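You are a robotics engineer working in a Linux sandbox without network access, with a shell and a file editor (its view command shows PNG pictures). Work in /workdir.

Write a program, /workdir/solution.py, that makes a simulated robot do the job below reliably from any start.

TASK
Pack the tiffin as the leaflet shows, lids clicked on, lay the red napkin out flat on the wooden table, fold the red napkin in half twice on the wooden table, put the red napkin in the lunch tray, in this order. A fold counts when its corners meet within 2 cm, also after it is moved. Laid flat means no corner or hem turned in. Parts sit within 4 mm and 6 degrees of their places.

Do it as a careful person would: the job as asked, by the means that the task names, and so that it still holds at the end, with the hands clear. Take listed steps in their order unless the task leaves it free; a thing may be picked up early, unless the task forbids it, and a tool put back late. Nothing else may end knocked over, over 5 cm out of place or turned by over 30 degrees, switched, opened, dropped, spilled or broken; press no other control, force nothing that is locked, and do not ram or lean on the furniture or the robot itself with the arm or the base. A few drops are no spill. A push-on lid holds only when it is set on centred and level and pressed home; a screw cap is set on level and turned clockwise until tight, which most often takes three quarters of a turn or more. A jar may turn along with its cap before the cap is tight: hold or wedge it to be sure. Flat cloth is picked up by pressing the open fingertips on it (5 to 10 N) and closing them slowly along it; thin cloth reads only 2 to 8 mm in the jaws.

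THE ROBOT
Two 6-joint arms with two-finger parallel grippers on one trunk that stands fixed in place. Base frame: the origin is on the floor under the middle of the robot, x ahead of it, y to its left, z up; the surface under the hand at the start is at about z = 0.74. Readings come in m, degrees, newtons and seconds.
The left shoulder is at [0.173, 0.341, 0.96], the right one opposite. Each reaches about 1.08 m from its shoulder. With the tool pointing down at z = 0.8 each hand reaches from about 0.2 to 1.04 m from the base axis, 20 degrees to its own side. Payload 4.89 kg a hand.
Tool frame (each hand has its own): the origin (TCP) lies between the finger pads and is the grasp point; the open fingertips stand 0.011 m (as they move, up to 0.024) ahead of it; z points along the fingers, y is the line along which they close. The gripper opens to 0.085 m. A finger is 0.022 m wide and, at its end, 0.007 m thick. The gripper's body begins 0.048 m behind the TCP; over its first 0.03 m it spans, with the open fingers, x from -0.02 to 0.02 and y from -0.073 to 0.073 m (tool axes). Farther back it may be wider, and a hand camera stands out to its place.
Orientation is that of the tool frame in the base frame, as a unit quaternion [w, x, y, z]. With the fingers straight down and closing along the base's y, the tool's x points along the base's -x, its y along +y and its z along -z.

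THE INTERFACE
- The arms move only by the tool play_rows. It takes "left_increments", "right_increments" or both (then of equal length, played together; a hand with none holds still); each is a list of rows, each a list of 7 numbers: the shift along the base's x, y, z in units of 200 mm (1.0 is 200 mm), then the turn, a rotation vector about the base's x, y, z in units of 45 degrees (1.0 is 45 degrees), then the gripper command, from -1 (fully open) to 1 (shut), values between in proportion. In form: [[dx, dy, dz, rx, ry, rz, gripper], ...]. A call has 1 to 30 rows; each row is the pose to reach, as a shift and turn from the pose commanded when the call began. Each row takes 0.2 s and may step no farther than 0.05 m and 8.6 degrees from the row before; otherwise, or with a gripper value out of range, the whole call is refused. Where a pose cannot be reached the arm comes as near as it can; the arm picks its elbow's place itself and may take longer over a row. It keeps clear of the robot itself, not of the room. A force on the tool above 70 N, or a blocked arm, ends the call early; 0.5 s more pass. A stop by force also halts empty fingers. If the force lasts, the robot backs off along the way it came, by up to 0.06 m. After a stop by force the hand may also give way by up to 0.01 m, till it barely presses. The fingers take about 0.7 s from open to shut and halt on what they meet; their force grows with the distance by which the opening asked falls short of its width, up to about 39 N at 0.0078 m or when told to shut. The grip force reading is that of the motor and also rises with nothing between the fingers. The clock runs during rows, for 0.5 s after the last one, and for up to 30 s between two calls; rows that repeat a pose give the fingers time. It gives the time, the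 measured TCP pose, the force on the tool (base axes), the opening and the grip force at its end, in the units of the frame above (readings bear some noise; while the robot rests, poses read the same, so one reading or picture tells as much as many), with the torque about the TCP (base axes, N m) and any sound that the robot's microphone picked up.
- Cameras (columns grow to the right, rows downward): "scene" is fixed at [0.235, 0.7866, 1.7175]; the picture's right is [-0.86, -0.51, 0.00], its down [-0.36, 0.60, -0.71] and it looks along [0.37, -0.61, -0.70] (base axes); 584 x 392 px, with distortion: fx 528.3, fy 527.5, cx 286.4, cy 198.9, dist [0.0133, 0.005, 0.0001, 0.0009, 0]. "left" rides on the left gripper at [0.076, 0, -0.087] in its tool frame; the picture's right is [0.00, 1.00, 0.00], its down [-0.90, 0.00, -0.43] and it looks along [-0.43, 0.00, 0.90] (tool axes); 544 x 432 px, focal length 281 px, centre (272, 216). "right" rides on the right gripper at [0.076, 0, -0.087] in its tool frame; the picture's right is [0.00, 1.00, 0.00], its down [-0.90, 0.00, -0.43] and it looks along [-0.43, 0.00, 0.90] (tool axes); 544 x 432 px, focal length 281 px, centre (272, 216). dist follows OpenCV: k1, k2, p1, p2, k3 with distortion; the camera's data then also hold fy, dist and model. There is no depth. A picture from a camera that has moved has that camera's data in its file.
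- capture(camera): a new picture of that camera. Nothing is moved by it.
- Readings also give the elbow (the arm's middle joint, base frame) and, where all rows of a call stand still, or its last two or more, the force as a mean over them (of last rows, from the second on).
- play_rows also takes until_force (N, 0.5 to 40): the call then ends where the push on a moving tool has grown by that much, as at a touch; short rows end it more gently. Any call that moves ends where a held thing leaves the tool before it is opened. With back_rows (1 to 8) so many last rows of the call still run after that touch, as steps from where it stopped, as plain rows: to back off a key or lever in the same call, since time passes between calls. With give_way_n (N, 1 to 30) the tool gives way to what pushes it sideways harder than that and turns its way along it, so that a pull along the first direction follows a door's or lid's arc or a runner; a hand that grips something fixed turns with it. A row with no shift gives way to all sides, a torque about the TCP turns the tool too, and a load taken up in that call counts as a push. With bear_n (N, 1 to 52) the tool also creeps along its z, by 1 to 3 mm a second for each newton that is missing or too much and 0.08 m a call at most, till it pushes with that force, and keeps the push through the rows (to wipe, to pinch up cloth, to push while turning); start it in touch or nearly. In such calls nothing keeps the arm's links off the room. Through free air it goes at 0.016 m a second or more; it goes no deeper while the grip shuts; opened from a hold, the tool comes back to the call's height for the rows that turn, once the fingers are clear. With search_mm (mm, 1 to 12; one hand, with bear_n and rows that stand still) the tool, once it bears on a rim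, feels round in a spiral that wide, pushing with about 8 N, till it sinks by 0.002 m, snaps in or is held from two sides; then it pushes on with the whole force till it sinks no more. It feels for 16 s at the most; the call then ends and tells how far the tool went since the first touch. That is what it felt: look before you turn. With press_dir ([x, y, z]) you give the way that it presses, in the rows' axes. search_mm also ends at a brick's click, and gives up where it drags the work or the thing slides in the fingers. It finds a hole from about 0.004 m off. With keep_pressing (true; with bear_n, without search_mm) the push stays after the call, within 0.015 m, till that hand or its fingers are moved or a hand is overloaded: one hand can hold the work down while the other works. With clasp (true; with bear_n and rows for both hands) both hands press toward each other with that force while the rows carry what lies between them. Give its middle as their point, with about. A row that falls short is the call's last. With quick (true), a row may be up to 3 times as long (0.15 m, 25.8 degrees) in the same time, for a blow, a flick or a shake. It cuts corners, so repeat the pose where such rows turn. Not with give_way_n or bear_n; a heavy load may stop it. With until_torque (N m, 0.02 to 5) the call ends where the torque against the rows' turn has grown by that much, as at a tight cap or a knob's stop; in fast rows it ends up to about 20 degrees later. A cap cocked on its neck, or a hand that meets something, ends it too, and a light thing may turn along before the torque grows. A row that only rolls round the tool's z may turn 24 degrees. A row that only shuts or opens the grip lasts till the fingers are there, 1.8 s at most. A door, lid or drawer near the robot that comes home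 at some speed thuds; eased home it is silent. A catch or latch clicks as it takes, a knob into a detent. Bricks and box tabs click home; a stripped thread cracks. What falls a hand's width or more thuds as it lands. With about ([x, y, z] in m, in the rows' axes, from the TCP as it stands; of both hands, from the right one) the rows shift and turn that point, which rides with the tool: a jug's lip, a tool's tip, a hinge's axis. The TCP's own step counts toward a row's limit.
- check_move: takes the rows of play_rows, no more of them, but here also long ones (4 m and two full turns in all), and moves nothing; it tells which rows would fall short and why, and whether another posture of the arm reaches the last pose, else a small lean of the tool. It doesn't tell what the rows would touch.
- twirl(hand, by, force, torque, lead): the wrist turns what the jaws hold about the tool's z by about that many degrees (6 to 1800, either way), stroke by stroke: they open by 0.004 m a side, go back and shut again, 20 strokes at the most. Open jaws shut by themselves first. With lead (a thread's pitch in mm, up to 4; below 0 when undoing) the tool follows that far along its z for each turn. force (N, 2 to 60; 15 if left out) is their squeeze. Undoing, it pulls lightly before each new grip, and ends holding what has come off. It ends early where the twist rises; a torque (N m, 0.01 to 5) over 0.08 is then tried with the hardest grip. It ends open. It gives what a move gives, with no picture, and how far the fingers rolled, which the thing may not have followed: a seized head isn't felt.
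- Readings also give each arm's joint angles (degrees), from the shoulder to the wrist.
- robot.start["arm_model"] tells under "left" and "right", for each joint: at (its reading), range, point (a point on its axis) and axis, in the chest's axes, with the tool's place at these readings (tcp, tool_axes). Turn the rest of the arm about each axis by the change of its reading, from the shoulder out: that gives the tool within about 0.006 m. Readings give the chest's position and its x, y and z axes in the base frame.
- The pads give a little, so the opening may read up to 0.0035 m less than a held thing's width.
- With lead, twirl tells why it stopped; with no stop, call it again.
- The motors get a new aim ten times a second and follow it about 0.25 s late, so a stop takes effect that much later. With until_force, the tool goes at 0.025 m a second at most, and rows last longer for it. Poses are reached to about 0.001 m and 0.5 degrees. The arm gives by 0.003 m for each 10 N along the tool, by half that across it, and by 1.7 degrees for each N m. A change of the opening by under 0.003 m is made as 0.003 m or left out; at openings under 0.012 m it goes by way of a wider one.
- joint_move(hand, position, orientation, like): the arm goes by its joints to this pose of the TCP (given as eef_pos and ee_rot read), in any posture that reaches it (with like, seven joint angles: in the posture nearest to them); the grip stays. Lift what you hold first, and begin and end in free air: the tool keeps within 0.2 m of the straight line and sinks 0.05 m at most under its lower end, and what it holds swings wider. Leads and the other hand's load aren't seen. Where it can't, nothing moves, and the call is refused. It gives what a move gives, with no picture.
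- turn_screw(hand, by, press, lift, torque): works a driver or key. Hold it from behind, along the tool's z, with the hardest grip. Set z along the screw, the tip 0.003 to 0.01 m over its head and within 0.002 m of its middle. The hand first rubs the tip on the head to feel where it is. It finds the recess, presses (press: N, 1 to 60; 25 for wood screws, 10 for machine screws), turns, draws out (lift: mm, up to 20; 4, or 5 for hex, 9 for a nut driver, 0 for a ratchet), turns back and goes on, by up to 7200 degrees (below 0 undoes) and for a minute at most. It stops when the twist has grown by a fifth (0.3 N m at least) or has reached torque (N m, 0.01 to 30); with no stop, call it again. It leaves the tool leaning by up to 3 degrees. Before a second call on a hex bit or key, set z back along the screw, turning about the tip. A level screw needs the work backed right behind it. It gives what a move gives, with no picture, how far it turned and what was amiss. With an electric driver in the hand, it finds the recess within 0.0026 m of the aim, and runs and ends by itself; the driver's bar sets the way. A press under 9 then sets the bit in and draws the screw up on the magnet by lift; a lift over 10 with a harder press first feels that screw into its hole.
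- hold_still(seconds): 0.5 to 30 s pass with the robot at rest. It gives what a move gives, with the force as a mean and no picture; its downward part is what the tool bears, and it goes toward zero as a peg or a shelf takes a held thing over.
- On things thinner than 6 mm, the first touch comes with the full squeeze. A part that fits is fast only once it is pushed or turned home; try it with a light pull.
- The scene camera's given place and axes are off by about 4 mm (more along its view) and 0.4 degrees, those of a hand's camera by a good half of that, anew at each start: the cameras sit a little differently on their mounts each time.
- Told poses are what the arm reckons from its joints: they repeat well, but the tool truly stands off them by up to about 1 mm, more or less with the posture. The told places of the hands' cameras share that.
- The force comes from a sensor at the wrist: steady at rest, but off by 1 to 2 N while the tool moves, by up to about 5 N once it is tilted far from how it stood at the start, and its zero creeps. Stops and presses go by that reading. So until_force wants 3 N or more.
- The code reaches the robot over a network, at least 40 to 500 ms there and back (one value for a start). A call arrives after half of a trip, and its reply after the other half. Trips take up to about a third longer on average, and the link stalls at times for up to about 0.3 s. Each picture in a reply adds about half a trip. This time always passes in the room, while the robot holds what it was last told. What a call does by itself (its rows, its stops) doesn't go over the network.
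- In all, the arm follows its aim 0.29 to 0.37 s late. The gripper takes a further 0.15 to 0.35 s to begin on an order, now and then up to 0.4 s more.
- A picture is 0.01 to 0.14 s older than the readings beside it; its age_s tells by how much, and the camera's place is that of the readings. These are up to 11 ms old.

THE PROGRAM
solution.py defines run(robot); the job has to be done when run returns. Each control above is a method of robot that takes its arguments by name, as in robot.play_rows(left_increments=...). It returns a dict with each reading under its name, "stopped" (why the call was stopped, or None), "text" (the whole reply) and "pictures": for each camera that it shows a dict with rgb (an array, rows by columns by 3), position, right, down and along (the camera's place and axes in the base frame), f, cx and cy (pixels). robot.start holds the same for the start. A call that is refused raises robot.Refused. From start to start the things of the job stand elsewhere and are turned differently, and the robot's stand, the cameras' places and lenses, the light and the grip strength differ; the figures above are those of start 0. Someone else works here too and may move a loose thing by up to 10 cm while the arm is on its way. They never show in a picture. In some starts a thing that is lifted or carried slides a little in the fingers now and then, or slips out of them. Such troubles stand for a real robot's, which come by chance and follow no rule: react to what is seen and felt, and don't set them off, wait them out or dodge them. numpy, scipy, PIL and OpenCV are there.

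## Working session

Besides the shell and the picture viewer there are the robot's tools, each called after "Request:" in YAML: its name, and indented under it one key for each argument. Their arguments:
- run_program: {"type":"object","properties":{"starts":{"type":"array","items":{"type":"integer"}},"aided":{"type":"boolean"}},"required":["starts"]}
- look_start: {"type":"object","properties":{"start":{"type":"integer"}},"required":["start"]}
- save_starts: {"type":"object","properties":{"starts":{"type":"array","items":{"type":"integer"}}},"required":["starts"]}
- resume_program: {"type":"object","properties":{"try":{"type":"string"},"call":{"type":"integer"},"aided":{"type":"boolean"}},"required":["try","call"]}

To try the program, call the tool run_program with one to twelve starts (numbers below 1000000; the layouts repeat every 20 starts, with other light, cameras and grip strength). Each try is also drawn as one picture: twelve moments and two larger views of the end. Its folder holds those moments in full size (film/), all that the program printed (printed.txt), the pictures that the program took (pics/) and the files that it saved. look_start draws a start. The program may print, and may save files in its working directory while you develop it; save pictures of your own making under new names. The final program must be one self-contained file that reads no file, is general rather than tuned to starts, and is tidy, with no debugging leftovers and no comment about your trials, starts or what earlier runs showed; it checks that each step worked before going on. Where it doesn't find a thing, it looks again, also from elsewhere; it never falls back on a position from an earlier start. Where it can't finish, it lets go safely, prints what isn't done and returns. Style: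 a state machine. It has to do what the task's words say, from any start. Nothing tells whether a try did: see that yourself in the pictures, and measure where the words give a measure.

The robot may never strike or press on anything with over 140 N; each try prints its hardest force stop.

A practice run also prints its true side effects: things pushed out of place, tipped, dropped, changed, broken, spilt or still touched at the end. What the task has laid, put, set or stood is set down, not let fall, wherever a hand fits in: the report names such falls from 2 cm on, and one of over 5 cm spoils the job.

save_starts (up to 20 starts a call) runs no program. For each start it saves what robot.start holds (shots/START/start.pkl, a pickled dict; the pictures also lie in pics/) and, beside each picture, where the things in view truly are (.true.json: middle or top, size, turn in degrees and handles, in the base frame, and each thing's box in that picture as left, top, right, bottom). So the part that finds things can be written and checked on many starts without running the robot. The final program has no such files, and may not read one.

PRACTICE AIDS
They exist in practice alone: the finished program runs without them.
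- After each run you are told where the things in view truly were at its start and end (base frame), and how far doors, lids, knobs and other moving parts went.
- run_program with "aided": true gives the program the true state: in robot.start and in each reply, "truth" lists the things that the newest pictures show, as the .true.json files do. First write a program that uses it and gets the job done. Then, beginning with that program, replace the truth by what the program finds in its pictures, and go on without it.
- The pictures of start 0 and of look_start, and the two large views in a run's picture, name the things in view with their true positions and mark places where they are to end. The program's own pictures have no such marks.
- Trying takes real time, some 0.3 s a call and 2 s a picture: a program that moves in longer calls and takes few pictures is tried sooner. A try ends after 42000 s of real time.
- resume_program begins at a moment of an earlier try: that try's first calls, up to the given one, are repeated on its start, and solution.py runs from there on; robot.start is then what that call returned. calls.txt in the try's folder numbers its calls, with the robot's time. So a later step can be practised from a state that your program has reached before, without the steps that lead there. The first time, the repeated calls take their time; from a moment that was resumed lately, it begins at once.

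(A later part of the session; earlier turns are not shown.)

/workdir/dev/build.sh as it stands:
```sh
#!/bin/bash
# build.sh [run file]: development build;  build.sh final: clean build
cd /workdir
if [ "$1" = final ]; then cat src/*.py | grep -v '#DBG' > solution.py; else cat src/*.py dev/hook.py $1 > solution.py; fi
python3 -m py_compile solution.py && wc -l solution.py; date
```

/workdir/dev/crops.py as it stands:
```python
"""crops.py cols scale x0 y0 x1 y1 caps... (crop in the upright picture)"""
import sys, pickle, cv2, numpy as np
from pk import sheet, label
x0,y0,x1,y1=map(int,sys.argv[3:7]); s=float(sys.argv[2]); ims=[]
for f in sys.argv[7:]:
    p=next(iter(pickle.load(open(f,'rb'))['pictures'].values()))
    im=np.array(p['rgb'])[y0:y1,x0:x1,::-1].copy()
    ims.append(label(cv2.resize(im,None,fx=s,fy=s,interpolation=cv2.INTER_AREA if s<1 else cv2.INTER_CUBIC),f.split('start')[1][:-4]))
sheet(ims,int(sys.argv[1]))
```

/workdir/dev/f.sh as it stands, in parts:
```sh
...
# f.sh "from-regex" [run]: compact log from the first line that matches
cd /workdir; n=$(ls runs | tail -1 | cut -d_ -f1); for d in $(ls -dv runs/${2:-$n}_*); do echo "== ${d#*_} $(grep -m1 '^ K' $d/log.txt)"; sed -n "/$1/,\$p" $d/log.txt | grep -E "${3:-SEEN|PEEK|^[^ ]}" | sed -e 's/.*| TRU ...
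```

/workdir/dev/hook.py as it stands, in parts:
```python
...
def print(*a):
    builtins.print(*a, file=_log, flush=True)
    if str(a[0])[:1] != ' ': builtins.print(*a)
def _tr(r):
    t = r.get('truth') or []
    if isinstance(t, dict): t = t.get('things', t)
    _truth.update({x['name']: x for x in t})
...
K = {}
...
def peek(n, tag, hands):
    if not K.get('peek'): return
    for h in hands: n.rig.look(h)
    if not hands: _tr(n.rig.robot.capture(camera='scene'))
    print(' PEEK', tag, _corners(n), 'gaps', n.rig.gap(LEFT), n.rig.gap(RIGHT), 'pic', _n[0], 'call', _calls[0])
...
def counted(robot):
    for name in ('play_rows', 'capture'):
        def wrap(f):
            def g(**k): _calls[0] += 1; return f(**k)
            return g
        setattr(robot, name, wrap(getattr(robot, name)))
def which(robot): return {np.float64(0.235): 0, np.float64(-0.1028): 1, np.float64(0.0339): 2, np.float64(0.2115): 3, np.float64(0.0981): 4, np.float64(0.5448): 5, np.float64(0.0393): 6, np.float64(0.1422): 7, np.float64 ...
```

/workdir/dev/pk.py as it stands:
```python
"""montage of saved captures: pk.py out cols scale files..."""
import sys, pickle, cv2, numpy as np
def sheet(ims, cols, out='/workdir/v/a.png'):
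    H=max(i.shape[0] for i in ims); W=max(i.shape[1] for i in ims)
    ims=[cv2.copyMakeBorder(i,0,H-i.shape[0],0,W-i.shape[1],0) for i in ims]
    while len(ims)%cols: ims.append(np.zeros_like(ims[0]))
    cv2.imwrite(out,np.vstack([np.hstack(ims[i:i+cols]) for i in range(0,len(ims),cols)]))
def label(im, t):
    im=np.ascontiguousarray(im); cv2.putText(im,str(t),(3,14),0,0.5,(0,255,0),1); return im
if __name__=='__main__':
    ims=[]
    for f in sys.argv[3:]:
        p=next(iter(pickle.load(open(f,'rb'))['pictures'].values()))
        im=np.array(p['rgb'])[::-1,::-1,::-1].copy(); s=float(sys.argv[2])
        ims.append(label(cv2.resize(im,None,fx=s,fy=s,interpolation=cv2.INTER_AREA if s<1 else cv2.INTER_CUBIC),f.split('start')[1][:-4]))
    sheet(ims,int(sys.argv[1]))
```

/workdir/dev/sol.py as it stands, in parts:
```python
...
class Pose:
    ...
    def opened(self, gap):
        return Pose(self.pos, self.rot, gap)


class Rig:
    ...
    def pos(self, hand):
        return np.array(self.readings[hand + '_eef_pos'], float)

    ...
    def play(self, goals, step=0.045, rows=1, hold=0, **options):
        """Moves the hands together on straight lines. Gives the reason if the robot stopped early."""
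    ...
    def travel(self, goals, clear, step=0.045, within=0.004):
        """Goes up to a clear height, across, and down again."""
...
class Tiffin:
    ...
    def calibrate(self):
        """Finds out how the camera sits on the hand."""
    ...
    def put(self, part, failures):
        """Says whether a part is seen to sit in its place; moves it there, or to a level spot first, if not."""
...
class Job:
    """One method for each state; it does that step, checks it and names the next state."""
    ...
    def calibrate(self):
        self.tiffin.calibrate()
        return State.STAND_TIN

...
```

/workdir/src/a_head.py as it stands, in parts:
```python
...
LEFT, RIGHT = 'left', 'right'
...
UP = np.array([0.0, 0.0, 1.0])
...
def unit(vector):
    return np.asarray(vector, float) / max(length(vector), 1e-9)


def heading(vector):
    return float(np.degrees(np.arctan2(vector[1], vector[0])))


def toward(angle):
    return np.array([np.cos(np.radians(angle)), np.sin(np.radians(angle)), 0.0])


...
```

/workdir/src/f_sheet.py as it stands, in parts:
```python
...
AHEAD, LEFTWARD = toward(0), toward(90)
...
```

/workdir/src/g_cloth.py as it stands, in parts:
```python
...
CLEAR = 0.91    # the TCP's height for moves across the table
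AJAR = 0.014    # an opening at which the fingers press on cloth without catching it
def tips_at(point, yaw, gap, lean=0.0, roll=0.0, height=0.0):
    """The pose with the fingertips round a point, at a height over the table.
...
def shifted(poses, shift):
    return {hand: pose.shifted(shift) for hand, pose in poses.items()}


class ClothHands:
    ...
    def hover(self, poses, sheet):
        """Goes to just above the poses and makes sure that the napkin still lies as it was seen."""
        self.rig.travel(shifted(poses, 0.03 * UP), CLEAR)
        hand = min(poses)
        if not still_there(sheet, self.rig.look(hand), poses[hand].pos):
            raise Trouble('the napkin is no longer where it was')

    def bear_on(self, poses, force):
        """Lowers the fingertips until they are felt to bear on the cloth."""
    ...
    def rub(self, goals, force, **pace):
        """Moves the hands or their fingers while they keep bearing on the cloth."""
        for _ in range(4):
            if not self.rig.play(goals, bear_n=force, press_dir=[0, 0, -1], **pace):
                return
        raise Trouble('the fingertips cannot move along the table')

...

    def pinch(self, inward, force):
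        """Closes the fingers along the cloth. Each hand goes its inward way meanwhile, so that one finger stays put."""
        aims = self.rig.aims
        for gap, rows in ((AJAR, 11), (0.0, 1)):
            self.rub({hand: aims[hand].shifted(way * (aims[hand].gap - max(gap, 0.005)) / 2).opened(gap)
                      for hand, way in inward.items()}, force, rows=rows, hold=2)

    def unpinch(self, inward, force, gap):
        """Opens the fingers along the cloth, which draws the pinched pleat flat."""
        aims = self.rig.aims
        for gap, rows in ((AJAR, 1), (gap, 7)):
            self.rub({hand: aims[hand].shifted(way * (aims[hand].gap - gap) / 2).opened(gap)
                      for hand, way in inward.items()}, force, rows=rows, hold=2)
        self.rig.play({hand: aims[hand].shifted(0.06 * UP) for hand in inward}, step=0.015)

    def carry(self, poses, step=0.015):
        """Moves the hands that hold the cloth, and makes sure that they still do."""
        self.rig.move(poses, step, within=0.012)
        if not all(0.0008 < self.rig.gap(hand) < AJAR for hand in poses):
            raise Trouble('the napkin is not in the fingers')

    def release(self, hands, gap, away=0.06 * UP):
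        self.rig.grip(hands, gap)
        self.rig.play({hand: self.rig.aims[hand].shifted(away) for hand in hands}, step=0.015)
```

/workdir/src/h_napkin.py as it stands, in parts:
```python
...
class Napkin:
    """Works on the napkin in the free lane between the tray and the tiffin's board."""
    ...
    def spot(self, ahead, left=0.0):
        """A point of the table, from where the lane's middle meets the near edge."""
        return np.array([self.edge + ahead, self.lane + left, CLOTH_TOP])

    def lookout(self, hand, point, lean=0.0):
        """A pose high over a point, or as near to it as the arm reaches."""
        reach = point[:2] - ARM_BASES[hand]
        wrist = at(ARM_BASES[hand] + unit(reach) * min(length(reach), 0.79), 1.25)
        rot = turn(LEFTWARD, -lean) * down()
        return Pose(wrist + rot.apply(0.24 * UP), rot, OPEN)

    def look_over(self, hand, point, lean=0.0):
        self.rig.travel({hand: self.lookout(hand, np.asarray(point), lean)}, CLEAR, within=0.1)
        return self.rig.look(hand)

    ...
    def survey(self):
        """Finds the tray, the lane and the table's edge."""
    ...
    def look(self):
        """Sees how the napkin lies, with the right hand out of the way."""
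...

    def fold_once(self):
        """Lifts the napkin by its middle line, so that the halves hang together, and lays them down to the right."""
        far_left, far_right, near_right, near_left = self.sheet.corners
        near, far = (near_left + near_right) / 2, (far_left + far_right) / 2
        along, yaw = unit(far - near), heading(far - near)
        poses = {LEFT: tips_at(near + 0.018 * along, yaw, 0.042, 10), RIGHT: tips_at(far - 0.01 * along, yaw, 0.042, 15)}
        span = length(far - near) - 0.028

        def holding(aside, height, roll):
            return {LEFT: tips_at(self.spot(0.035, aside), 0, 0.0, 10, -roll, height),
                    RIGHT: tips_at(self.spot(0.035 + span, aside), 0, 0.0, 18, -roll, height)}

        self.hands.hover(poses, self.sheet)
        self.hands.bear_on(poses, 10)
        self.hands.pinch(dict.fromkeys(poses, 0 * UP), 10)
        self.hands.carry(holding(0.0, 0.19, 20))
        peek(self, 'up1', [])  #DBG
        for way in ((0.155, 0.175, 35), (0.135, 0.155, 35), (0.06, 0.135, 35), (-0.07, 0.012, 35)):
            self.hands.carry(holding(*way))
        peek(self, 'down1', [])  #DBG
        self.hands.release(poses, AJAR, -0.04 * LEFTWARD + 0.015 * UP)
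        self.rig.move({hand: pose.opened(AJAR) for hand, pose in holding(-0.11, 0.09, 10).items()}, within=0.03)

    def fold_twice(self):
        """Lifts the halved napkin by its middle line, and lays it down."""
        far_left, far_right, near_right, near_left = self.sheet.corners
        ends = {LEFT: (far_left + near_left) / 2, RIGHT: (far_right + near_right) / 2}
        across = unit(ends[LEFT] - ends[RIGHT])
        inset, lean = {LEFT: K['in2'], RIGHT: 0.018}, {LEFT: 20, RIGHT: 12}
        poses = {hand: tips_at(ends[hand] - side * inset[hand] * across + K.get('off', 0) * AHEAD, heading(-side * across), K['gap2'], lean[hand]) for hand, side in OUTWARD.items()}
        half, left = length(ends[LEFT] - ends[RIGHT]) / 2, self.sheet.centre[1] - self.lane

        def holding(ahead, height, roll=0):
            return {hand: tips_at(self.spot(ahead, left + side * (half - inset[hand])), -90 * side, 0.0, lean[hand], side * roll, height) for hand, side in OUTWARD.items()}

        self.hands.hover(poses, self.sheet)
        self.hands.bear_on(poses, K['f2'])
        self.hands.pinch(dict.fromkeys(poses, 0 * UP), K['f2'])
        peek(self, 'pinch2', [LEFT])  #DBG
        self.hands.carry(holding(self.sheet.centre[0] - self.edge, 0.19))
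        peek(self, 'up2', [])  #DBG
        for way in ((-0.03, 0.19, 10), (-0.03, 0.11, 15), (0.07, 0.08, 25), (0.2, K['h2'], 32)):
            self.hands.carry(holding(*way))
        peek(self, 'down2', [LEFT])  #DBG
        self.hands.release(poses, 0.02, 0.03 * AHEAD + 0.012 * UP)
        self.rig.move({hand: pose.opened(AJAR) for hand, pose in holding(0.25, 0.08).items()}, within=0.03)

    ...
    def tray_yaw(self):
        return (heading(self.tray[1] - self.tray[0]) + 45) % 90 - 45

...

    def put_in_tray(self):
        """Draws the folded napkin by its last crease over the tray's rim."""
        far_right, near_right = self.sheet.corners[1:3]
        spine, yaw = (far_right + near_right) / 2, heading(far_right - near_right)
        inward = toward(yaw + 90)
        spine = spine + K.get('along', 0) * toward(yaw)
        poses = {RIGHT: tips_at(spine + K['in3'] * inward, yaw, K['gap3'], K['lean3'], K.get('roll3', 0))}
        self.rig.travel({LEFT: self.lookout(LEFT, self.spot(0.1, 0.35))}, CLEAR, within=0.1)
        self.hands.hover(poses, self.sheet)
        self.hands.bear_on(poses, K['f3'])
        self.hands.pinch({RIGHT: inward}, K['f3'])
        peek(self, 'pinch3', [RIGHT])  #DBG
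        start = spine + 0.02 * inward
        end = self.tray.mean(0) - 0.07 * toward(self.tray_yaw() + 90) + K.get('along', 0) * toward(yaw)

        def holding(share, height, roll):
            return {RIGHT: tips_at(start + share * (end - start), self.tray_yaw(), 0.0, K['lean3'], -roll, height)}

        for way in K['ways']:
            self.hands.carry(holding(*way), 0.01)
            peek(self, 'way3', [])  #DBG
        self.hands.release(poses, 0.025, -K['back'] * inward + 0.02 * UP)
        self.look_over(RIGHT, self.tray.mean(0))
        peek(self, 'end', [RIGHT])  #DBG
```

View /workdir/v/a.png

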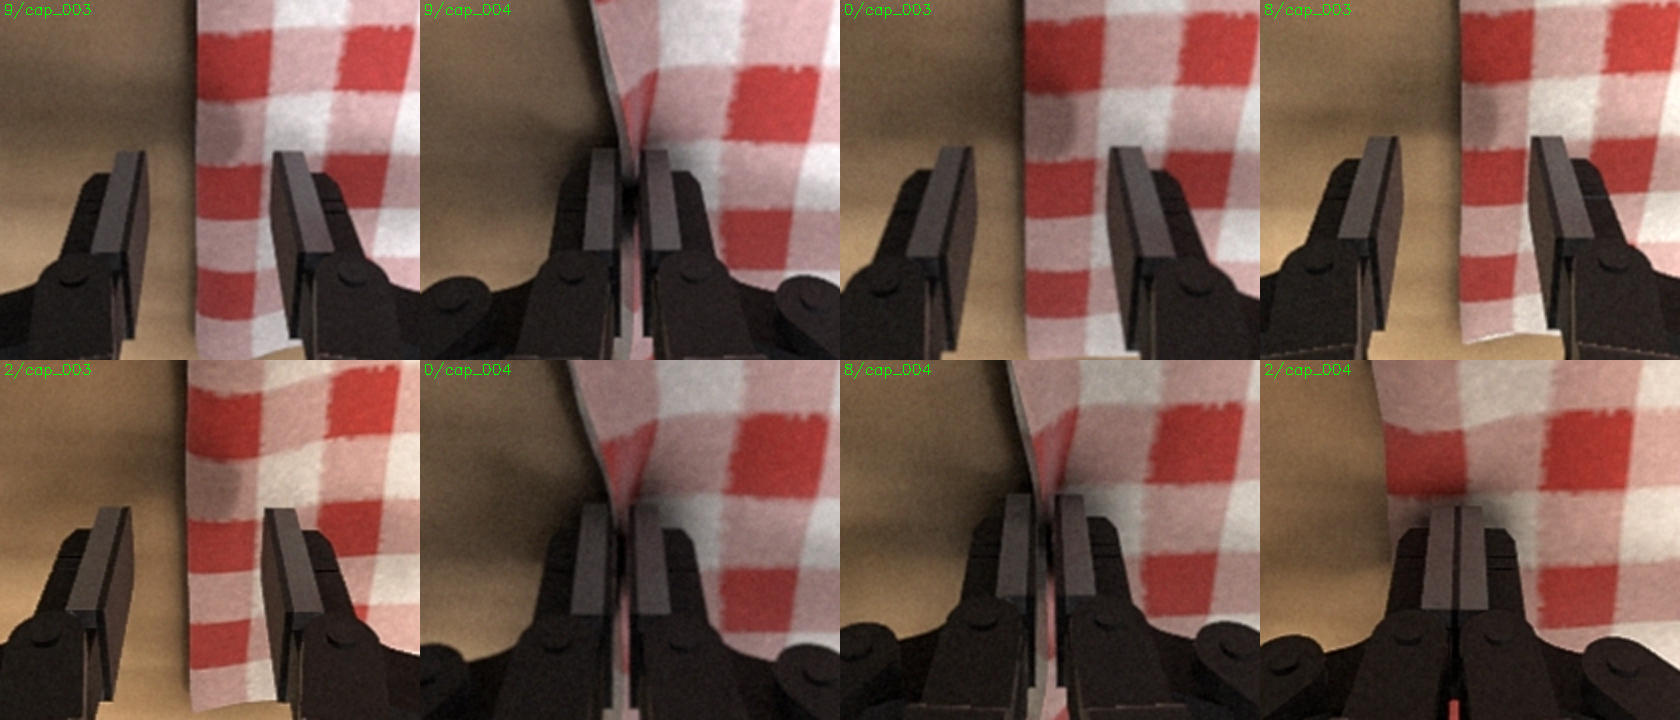

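```bash
cd /workdir && python3 dev/crops.py 4 3 205 215 345 325 runs/050_start{0,2,8,9}/cap_031.pkl runs/050_start{0,2,8,9}/cap_032.pkl runs/050_start1/cap_032.pkl runs/050_start5/cap_035.pkl runs/050_start7/cap_032.pkl runs/050_start11/cap_031.pkl runs/050_start{3,6,10}/cap_032.pkl; for s in 1 5 9; do sed -n '/PEEK down1/,/PEEK up2/p' runs/050_start$s/log.txt | grep ' l p=' | tail -7 | cut -c1-190; echo; done
```

```text
      t=205.2 l p=[0.5974, -0.0669, 0.9102] e=[0.6 0.6 0.2] F=[-0.5, -0.8, -0.8] g=0.0428/0.1    
      t=206.9 l p=[0.597, -0.068, 0.7959] e=[ 0.2 -0.5  0.2] F=[-0.3, -0.6, -0.7] g=0.0428/0.0    
      t=209.2 l p=[0.5969, -0.0677, 0.7717] e=[ 0.1 -0.2  0. ] F=[-0.4, -0.7, -0.8] g=0.0428/0.1    
      t=211.5 l p=[0.5979, -0.0677, 0.7655] e=[ 1.1 -0.2 -6.2] F=[-2.7, -1.4, 21.0] g=0.0444/3.9 {'bear_n': 22}   
      t=217.6 l p=[0.5981, -0.0683, 0.7678] e=[ 0.2 -0.6  2.3] F=[-2.2, 0.6, 22.4] g=0.0136/3.2 {'bear_n': 22}   
      t=224.1 l p=[0.5983, -0.0685, 0.7678] e=[ 0.2 -0.2  0. ] F=[-2.4, -3.1, 22.5] g=0.0048/5.4 {'bear_n': 22}   
      t=228.6 l p=[0.5909, -0.0657, 0.9459] e=[ -1.4   1.2 -11.4] F=[0.0, -1.0, -1.4] g=0.0015/36.3    

      t=198.1 l p=[0.7402, 0.0816, 0.7957] e=[-0.2 -0.2  0. ] F=[-0.2, -0.2, -0.4] g=0.0435/0.1    
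      t=199.9 l p=[0.7402, 0.0816, 0.7718] e=[-0.2 -0.2  0.1] F=[0.3, -0.2, -0.1] g=0.0435/0.0    
      t=202.6 l p=[0.7413, 0.0814, 0.7648] e=[ 0.9 -0.4 -6.9] F=[-2.0, 0.6, 21.7] g=0.0445/4.3 {'bear_n': 22}   
      t=209.6 l p=[0.7422, 0.0816, 0.7669] e=[0.9 0.2 2.1] F=[0.4, 1.0, 22.6] g=0.0144/2.9 {'bear_n': 22}   
      t=215.9 l p=[0.7419, 0.0816, 0.7667] e=[-0.3  0.  -0.2] F=[-2.2, 0.4, 22.9] g=0.0048/2.5 {'bear_n': 22}   
      t=219.8 l p=[0.7389, 0.0828, 0.9458] e=[ -1.5   0.4 -11.5] F=[0.2, -0.4, -1.1] g=0.0019/20.5    
      t=220.9 l p=[0.7405, 0.0818, 0.9573] e=[ 0.1 -0.6 -0. ] F=[0.3, 0.3, -0.7] g=0.0019/20.5    

      t=170.8 l p=[0.547, 0.1267, 0.9103] e=[ 0.1 -0.1  0.3] F=[1.4, -0.4, 0.8] g=0.0436/0.0    
      t=172.1 l p=[0.5477, 0.1269, 0.796] e=[0.8 0.1 0.3] F=[1.1, -0.2, 1.6] g=0.0436/0.1    
      t=173.6 l p=[0.5476, 0.1268, 0.7721] e=[0.7 0.  0.4] F=[1.6, -0.5, 1.0] g=0.0436/0.0    
      t=175.5 l p=[0.5485, 0.1266, 0.7639] e=[ 1.6 -0.2 -7.8] F=[1.7, -1.9, 20.8] g=0.0452/3.9 {'bear_n': 22}   
      t=179.0 l p=[0.5509, 0.1272, 0.7664] e=[2.4 0.6 2.5] F=[5.0, 0.7, 23.3] g=0.0152/2.7 {'bear_n': 22}   
      t=185.2 l p=[0.5482, 0.1277, 0.7658] e=[-2.7  0.5 -0.6] F=[-2.5, 2.2, 25.3] g=0.0033/24.4 {'bear_n': 22}   
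      t=188.6 l p=[0.5452, 0.127, 0.9489] e=[-0.8 -0.4 -8.4] F=[1.9, 0.4, -0.2] g=0.0033/24.2    
```

View /workdir/v/a.png

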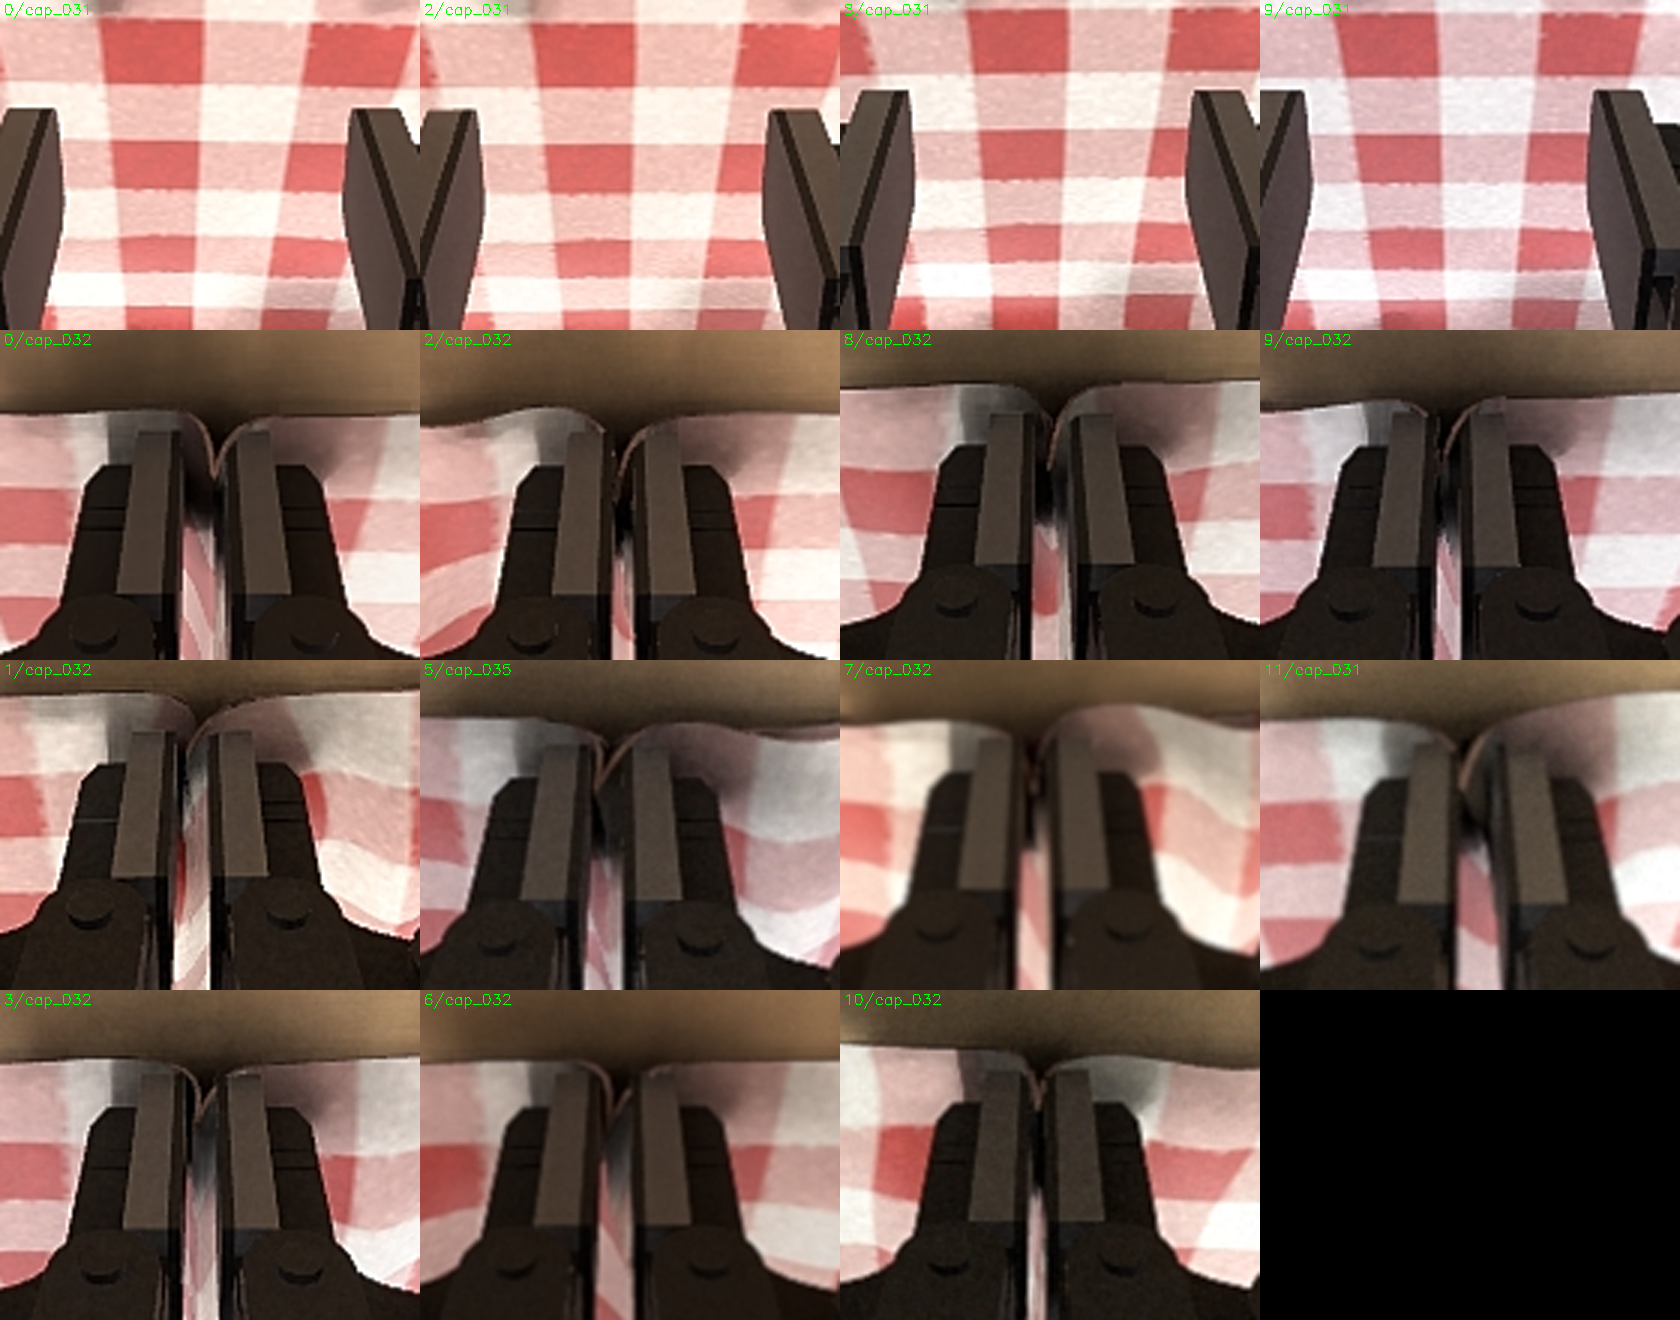

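```bash
cd /workdir && for s in 4 6 10 11 9 5; do echo == $s; grep -E "SEEN|PEEK|^[^ ]" runs/050_start$s/log.txt | sed -n '/released/,/down1/p' | sed -e 's/ open [0-9.]*//' -e 's/ pic.*//' | cut -c1-230; done; tail -12 runs/050_start4/log.txt | cut -c1-200
```

```text
== 4
 PEEK released 378,174,1 379,-178,1 24,-185,1 26,166,7 top 7 DIAG 11 gaps 0.0425 0.0425
 SEEN 373,173 371,-175 22,-180 22,166 share 0.994 skew 10 sides [348. 349. 346. 351.] dents [0. 0. 2. 4.] | TRUE 378,174,1 379,-178,1 24,-185,1 26,166,7 top 7 DIAG 11
 PEEK pulled 378,171,1 384,-186,1 25,-185,1 21,170,10 top 10 DIAG -7 gaps 0.0139 0.0139
 SEEN 376,168 376,-181 26,-183 23,168 share 1.007 skew -1 sides [349. 350. 351. 353.] dents [1. 0. 0. 2.] | TRUE 379,170,1 384,-184,1 26,-186,1 24,168,8 top 8 DIAG -2
fold_once the napkin is not in the fingers
== 6
 PEEK released 376,180,1 379,-172,1 27,-184,1 23,164,7 top 7 DIAG 15 gaps 0.0415 0.0425
 SEEN 371,179 376,-171 27,-180 18,164 share 0.994 skew 6 sides [349. 349. 344. 353.] dents [0. 0. 2. 5.] | TRUE 376,180,1 379,-172,1 27,-184,1 23,164,7 top 7 DIAG 15
 PEEK pulled 376,180,1 383,-176,3 27,-185,1 20,169,9 top 9 DIAG 4 gaps 0.0136 0.0143
 SEEN 370,178 379,-171 27,-179 20,167 share 0.999 skew 2 sides [350. 353. 346. 350.] dents [0. 0. 4. 1.] | TRUE 375,180,1 382,-174,1 27,-185,1 21,167,8 top 8 DIAG 8
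 PEEK up1 370,2,26 363,2,25 7,-9,33 15,13,28 top 200 PAIRS 7 24 gaps 0.0019 0.0019
 PEEK down1 371,94,1 365,88,1 7,77,1 15,88,9 top 26 PAIRS 8 16 gaps 0.0019 0.0019
== 10
 PEEK released 379,175,1 379,-178,1 26,-185,1 33,152,29 top 30 DIAG 25 gaps 0.0424 0.0424
 SEEN 374,177 369,-174 23,-178 23,156 share 0.974 skew 21 sides [351. 346. 333. 351.] dents [4. 0. 2. 5.] | TRUE 379,175,1 379,-178,1 26,-185,1 33,152,29 top 30 DIAG 25
 PEEK pulled 372,171,1 385,-188,1 28,-182,1 32,169,14 top 30 DIAG -9 gaps 0.0136 0.0136
 SEEN 362,179 374,-175 24,-177 16,155 share 0.973 skew 4 sides [354. 350. 332. 346.] dents [4. 2. 0. 1.] | TRUE 366,178,1 380,-177,1 23,-181,1 21,159,26 top 31 DIAG 4
 PEEK up1 379,15,27 365,-1,22 10,-11,39 23,14,13 top 200 PAIRS 22 38 gaps 0.002 0.002
 PEEK down1 379,92,1 367,95,1 9,78,1 23,108,5 top 26 PAIRS 12 33 gaps 0.002 0.002
== 11
 PEEK released 378,177,1 383,-171,1 40,-191,1 27,156,7 top 9 DIAG 16 gaps 0.0423 0.0423
 SEEN 374,176 385,-166 37,-188 23,153 share 0.976 skew 13 sides [342. 349. 342. 352.] dents [3. 4. 3. 5.] | TRUE 378,177,1 383,-171,1 40,-191,1 27,156,7 top 9 DIAG 16
 PEEK pulled 376,179,1 394,-173,3 40,-191,1 21,161,8 top 8 DIAG -1 gaps 0.014 0.014
 SEEN 373,178 388,-171 38,-186 20,160 share 1.001 skew 0 sides [349. 350. 347. 354.] dents [3. 0. 2. 2.] | TRUE 376,179,1 392,-172,1 40,-191,1 22,161,8 top 8 DIAG 2
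 PEEK up1 373,0,27 360,-19,24 9,-15,29 18,16,28 top 198 PAIRS 23 32 gaps 0.0021 0.0016
 PEEK down1 371,93,1 365,85,1 9,80,1 16,88,9 top 25 PAIRS 10 13 gaps 0.0021 0.0016
== 9
 PEEK released 377,177,1 379,-176,1 25,-186,1 24,163,7 top 7 DIAG 15 gaps 0.0419 0.0419
 SEEN 371,175 374,-172 25,-181 21,162 share 0.986 skew 10 sides [347. 349. 343. 351.] dents [0. 0. 3. 4.] | TRUE 377,177,1 379,-176,1 25,-186,1 24,163,7 top 7 DIAG 15
 PEEK pulled 376,174,1 384,-183,1 26,-187,1 20,167,14 top 14 DIAG -2 gaps 0.0135 0.0135
 SEEN 373,173 381,-179 28,-184 22,166 share 1.010 skew -1 sides [351. 353. 349. 352.] dents [1. 0. 1. 0.] | TRUE 377,173,1 384,-181,1 27,-188,1 21,166,8 top 8 DIAG 1
 PEEK up1 374,3,29 372,2,27 18,-22,28 17,13,31 top 203 PAIRS 3 35 gaps 0.002 0.002
 PEEK down1 374,88,1 374,87,1 16,87,1 17,87,9 top 27 PAIRS 1 8 gaps 0.002 0.002
== 5
 PEEK released 378,173,1 381,-179,1 28,-188,1 25,161,7 top 7 DIAG 11 gaps 0.0424 0.0424
 SEEN 372,174 374,-174 27,-182 21,162 share 0.986 skew 8 sides [348. 347. 344. 351.] dents [2. 0. 2. 4.] | TRUE 378,173,1 381,-179,1 28,-188,1 25,161,7 top 7 DIAG 11
 PEEK pulled 378,171,1 386,-185,1 28,-189,1 21,166,10 top 10 DIAG -4 gaps 0.0144 0.0144
 SEEN 372,171 378,-179 28,-184 21,167 share 1.006 skew -2 sides [349. 350. 351. 351.] dents [2. 0. 0. 0.] | TRUE 378,171,1 385,-182,1 28,-189,1 22,165,9 top 9 DIAG -0
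 PEEK up1 370,-1,25 369,-4,22 11,10,29 15,23,33 top 200 PAIRS 4 14 gaps 0.0019 0.0019
 PEEK down1 369,93,1 368,94,1 9,86,1 13,88,10 top 27 PAIRS 1 10 gaps 0.0019 0.0019
      t=145.3 r p=[0.9114, -0.1165, 0.7714] e=[ 0.2 -0.3 -0.1] F=[0.4, -0.7, 0.6] g=0.0422/0.0    
      t=148.1 l p=[0.5907, -0.1172, 0.7638] e=[ 1.1  0.1 -7.2] F=[-0.1, 0.7, 9.8] g=0.0411/1.9 {'bear_n': 10}   
      t=148.1 r p=[0.9116, -0.1164, 0.7653] e=[ 0.4 -0.2 -6.2] F=[0.3, -0.7, 9.7] g=0.0428/1.5 {'bear_n': 10}   
      t=155.6 l p=[0.5909, -0.1172, 0.7661] e=[0.2 0.  2.3] F=[0.8, 1.5, 8.9] g=0.0143/1.1 {'bear_n': 10}   
      t=155.6 r p=[0.9118, -0.1166, 0.7672] e=[ 0.2 -0.2  1.9] F=[1.0, -2.3, 9.9] g=0.0133/1.1 {'bear_n': 10}   
      t=161.8 l p=[0.5908, -0.1173, 0.7661] e=[-0.1 -0.1  0. ] F=[0.3, -0.4, 10.2] g=0.0065/4.5 {'bear_n': 10}   
      t=161.8 r p=[0.9119, -0.1162, 0.7675] e=[0.1 0.4 0.3] F=[0.6, -0.3, 9.5] g=0.002/32.7 {'bear_n': 10}   
      t=163.1 l p=[0.588, -0.1171, 0.8048] e=[   6.2    0.9 -150.3] F=[0.2, 0.1, -1.1] g=0.0/24.0    row 4 (left hand): the held thing left the tool; the commanded pose is now 
      t=163.1 r p=[0.9088, -0.1171, 0.8054] e=[   6.7    0.6 -150.4] F=[0.5, -0.6, 0.1] g=0.002/32.9    row 4 (left hand): the held thing left the tool; the commanded pose is now 
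      t=166.1 l p=[0.582, -0.1181, 0.9549] e=[ 0.2 -0.1 -0.2] F=[0.3, 0.0, -1.4] g=0.0/24.8    
      t=166.1 r p=[0.9021, -0.1177, 0.9557] e=[-0.   0.  -0.1] F=[0.0, -1.2, -0.3] g=0.002/32.8    
fold_once the napkin is not in the fingers
```

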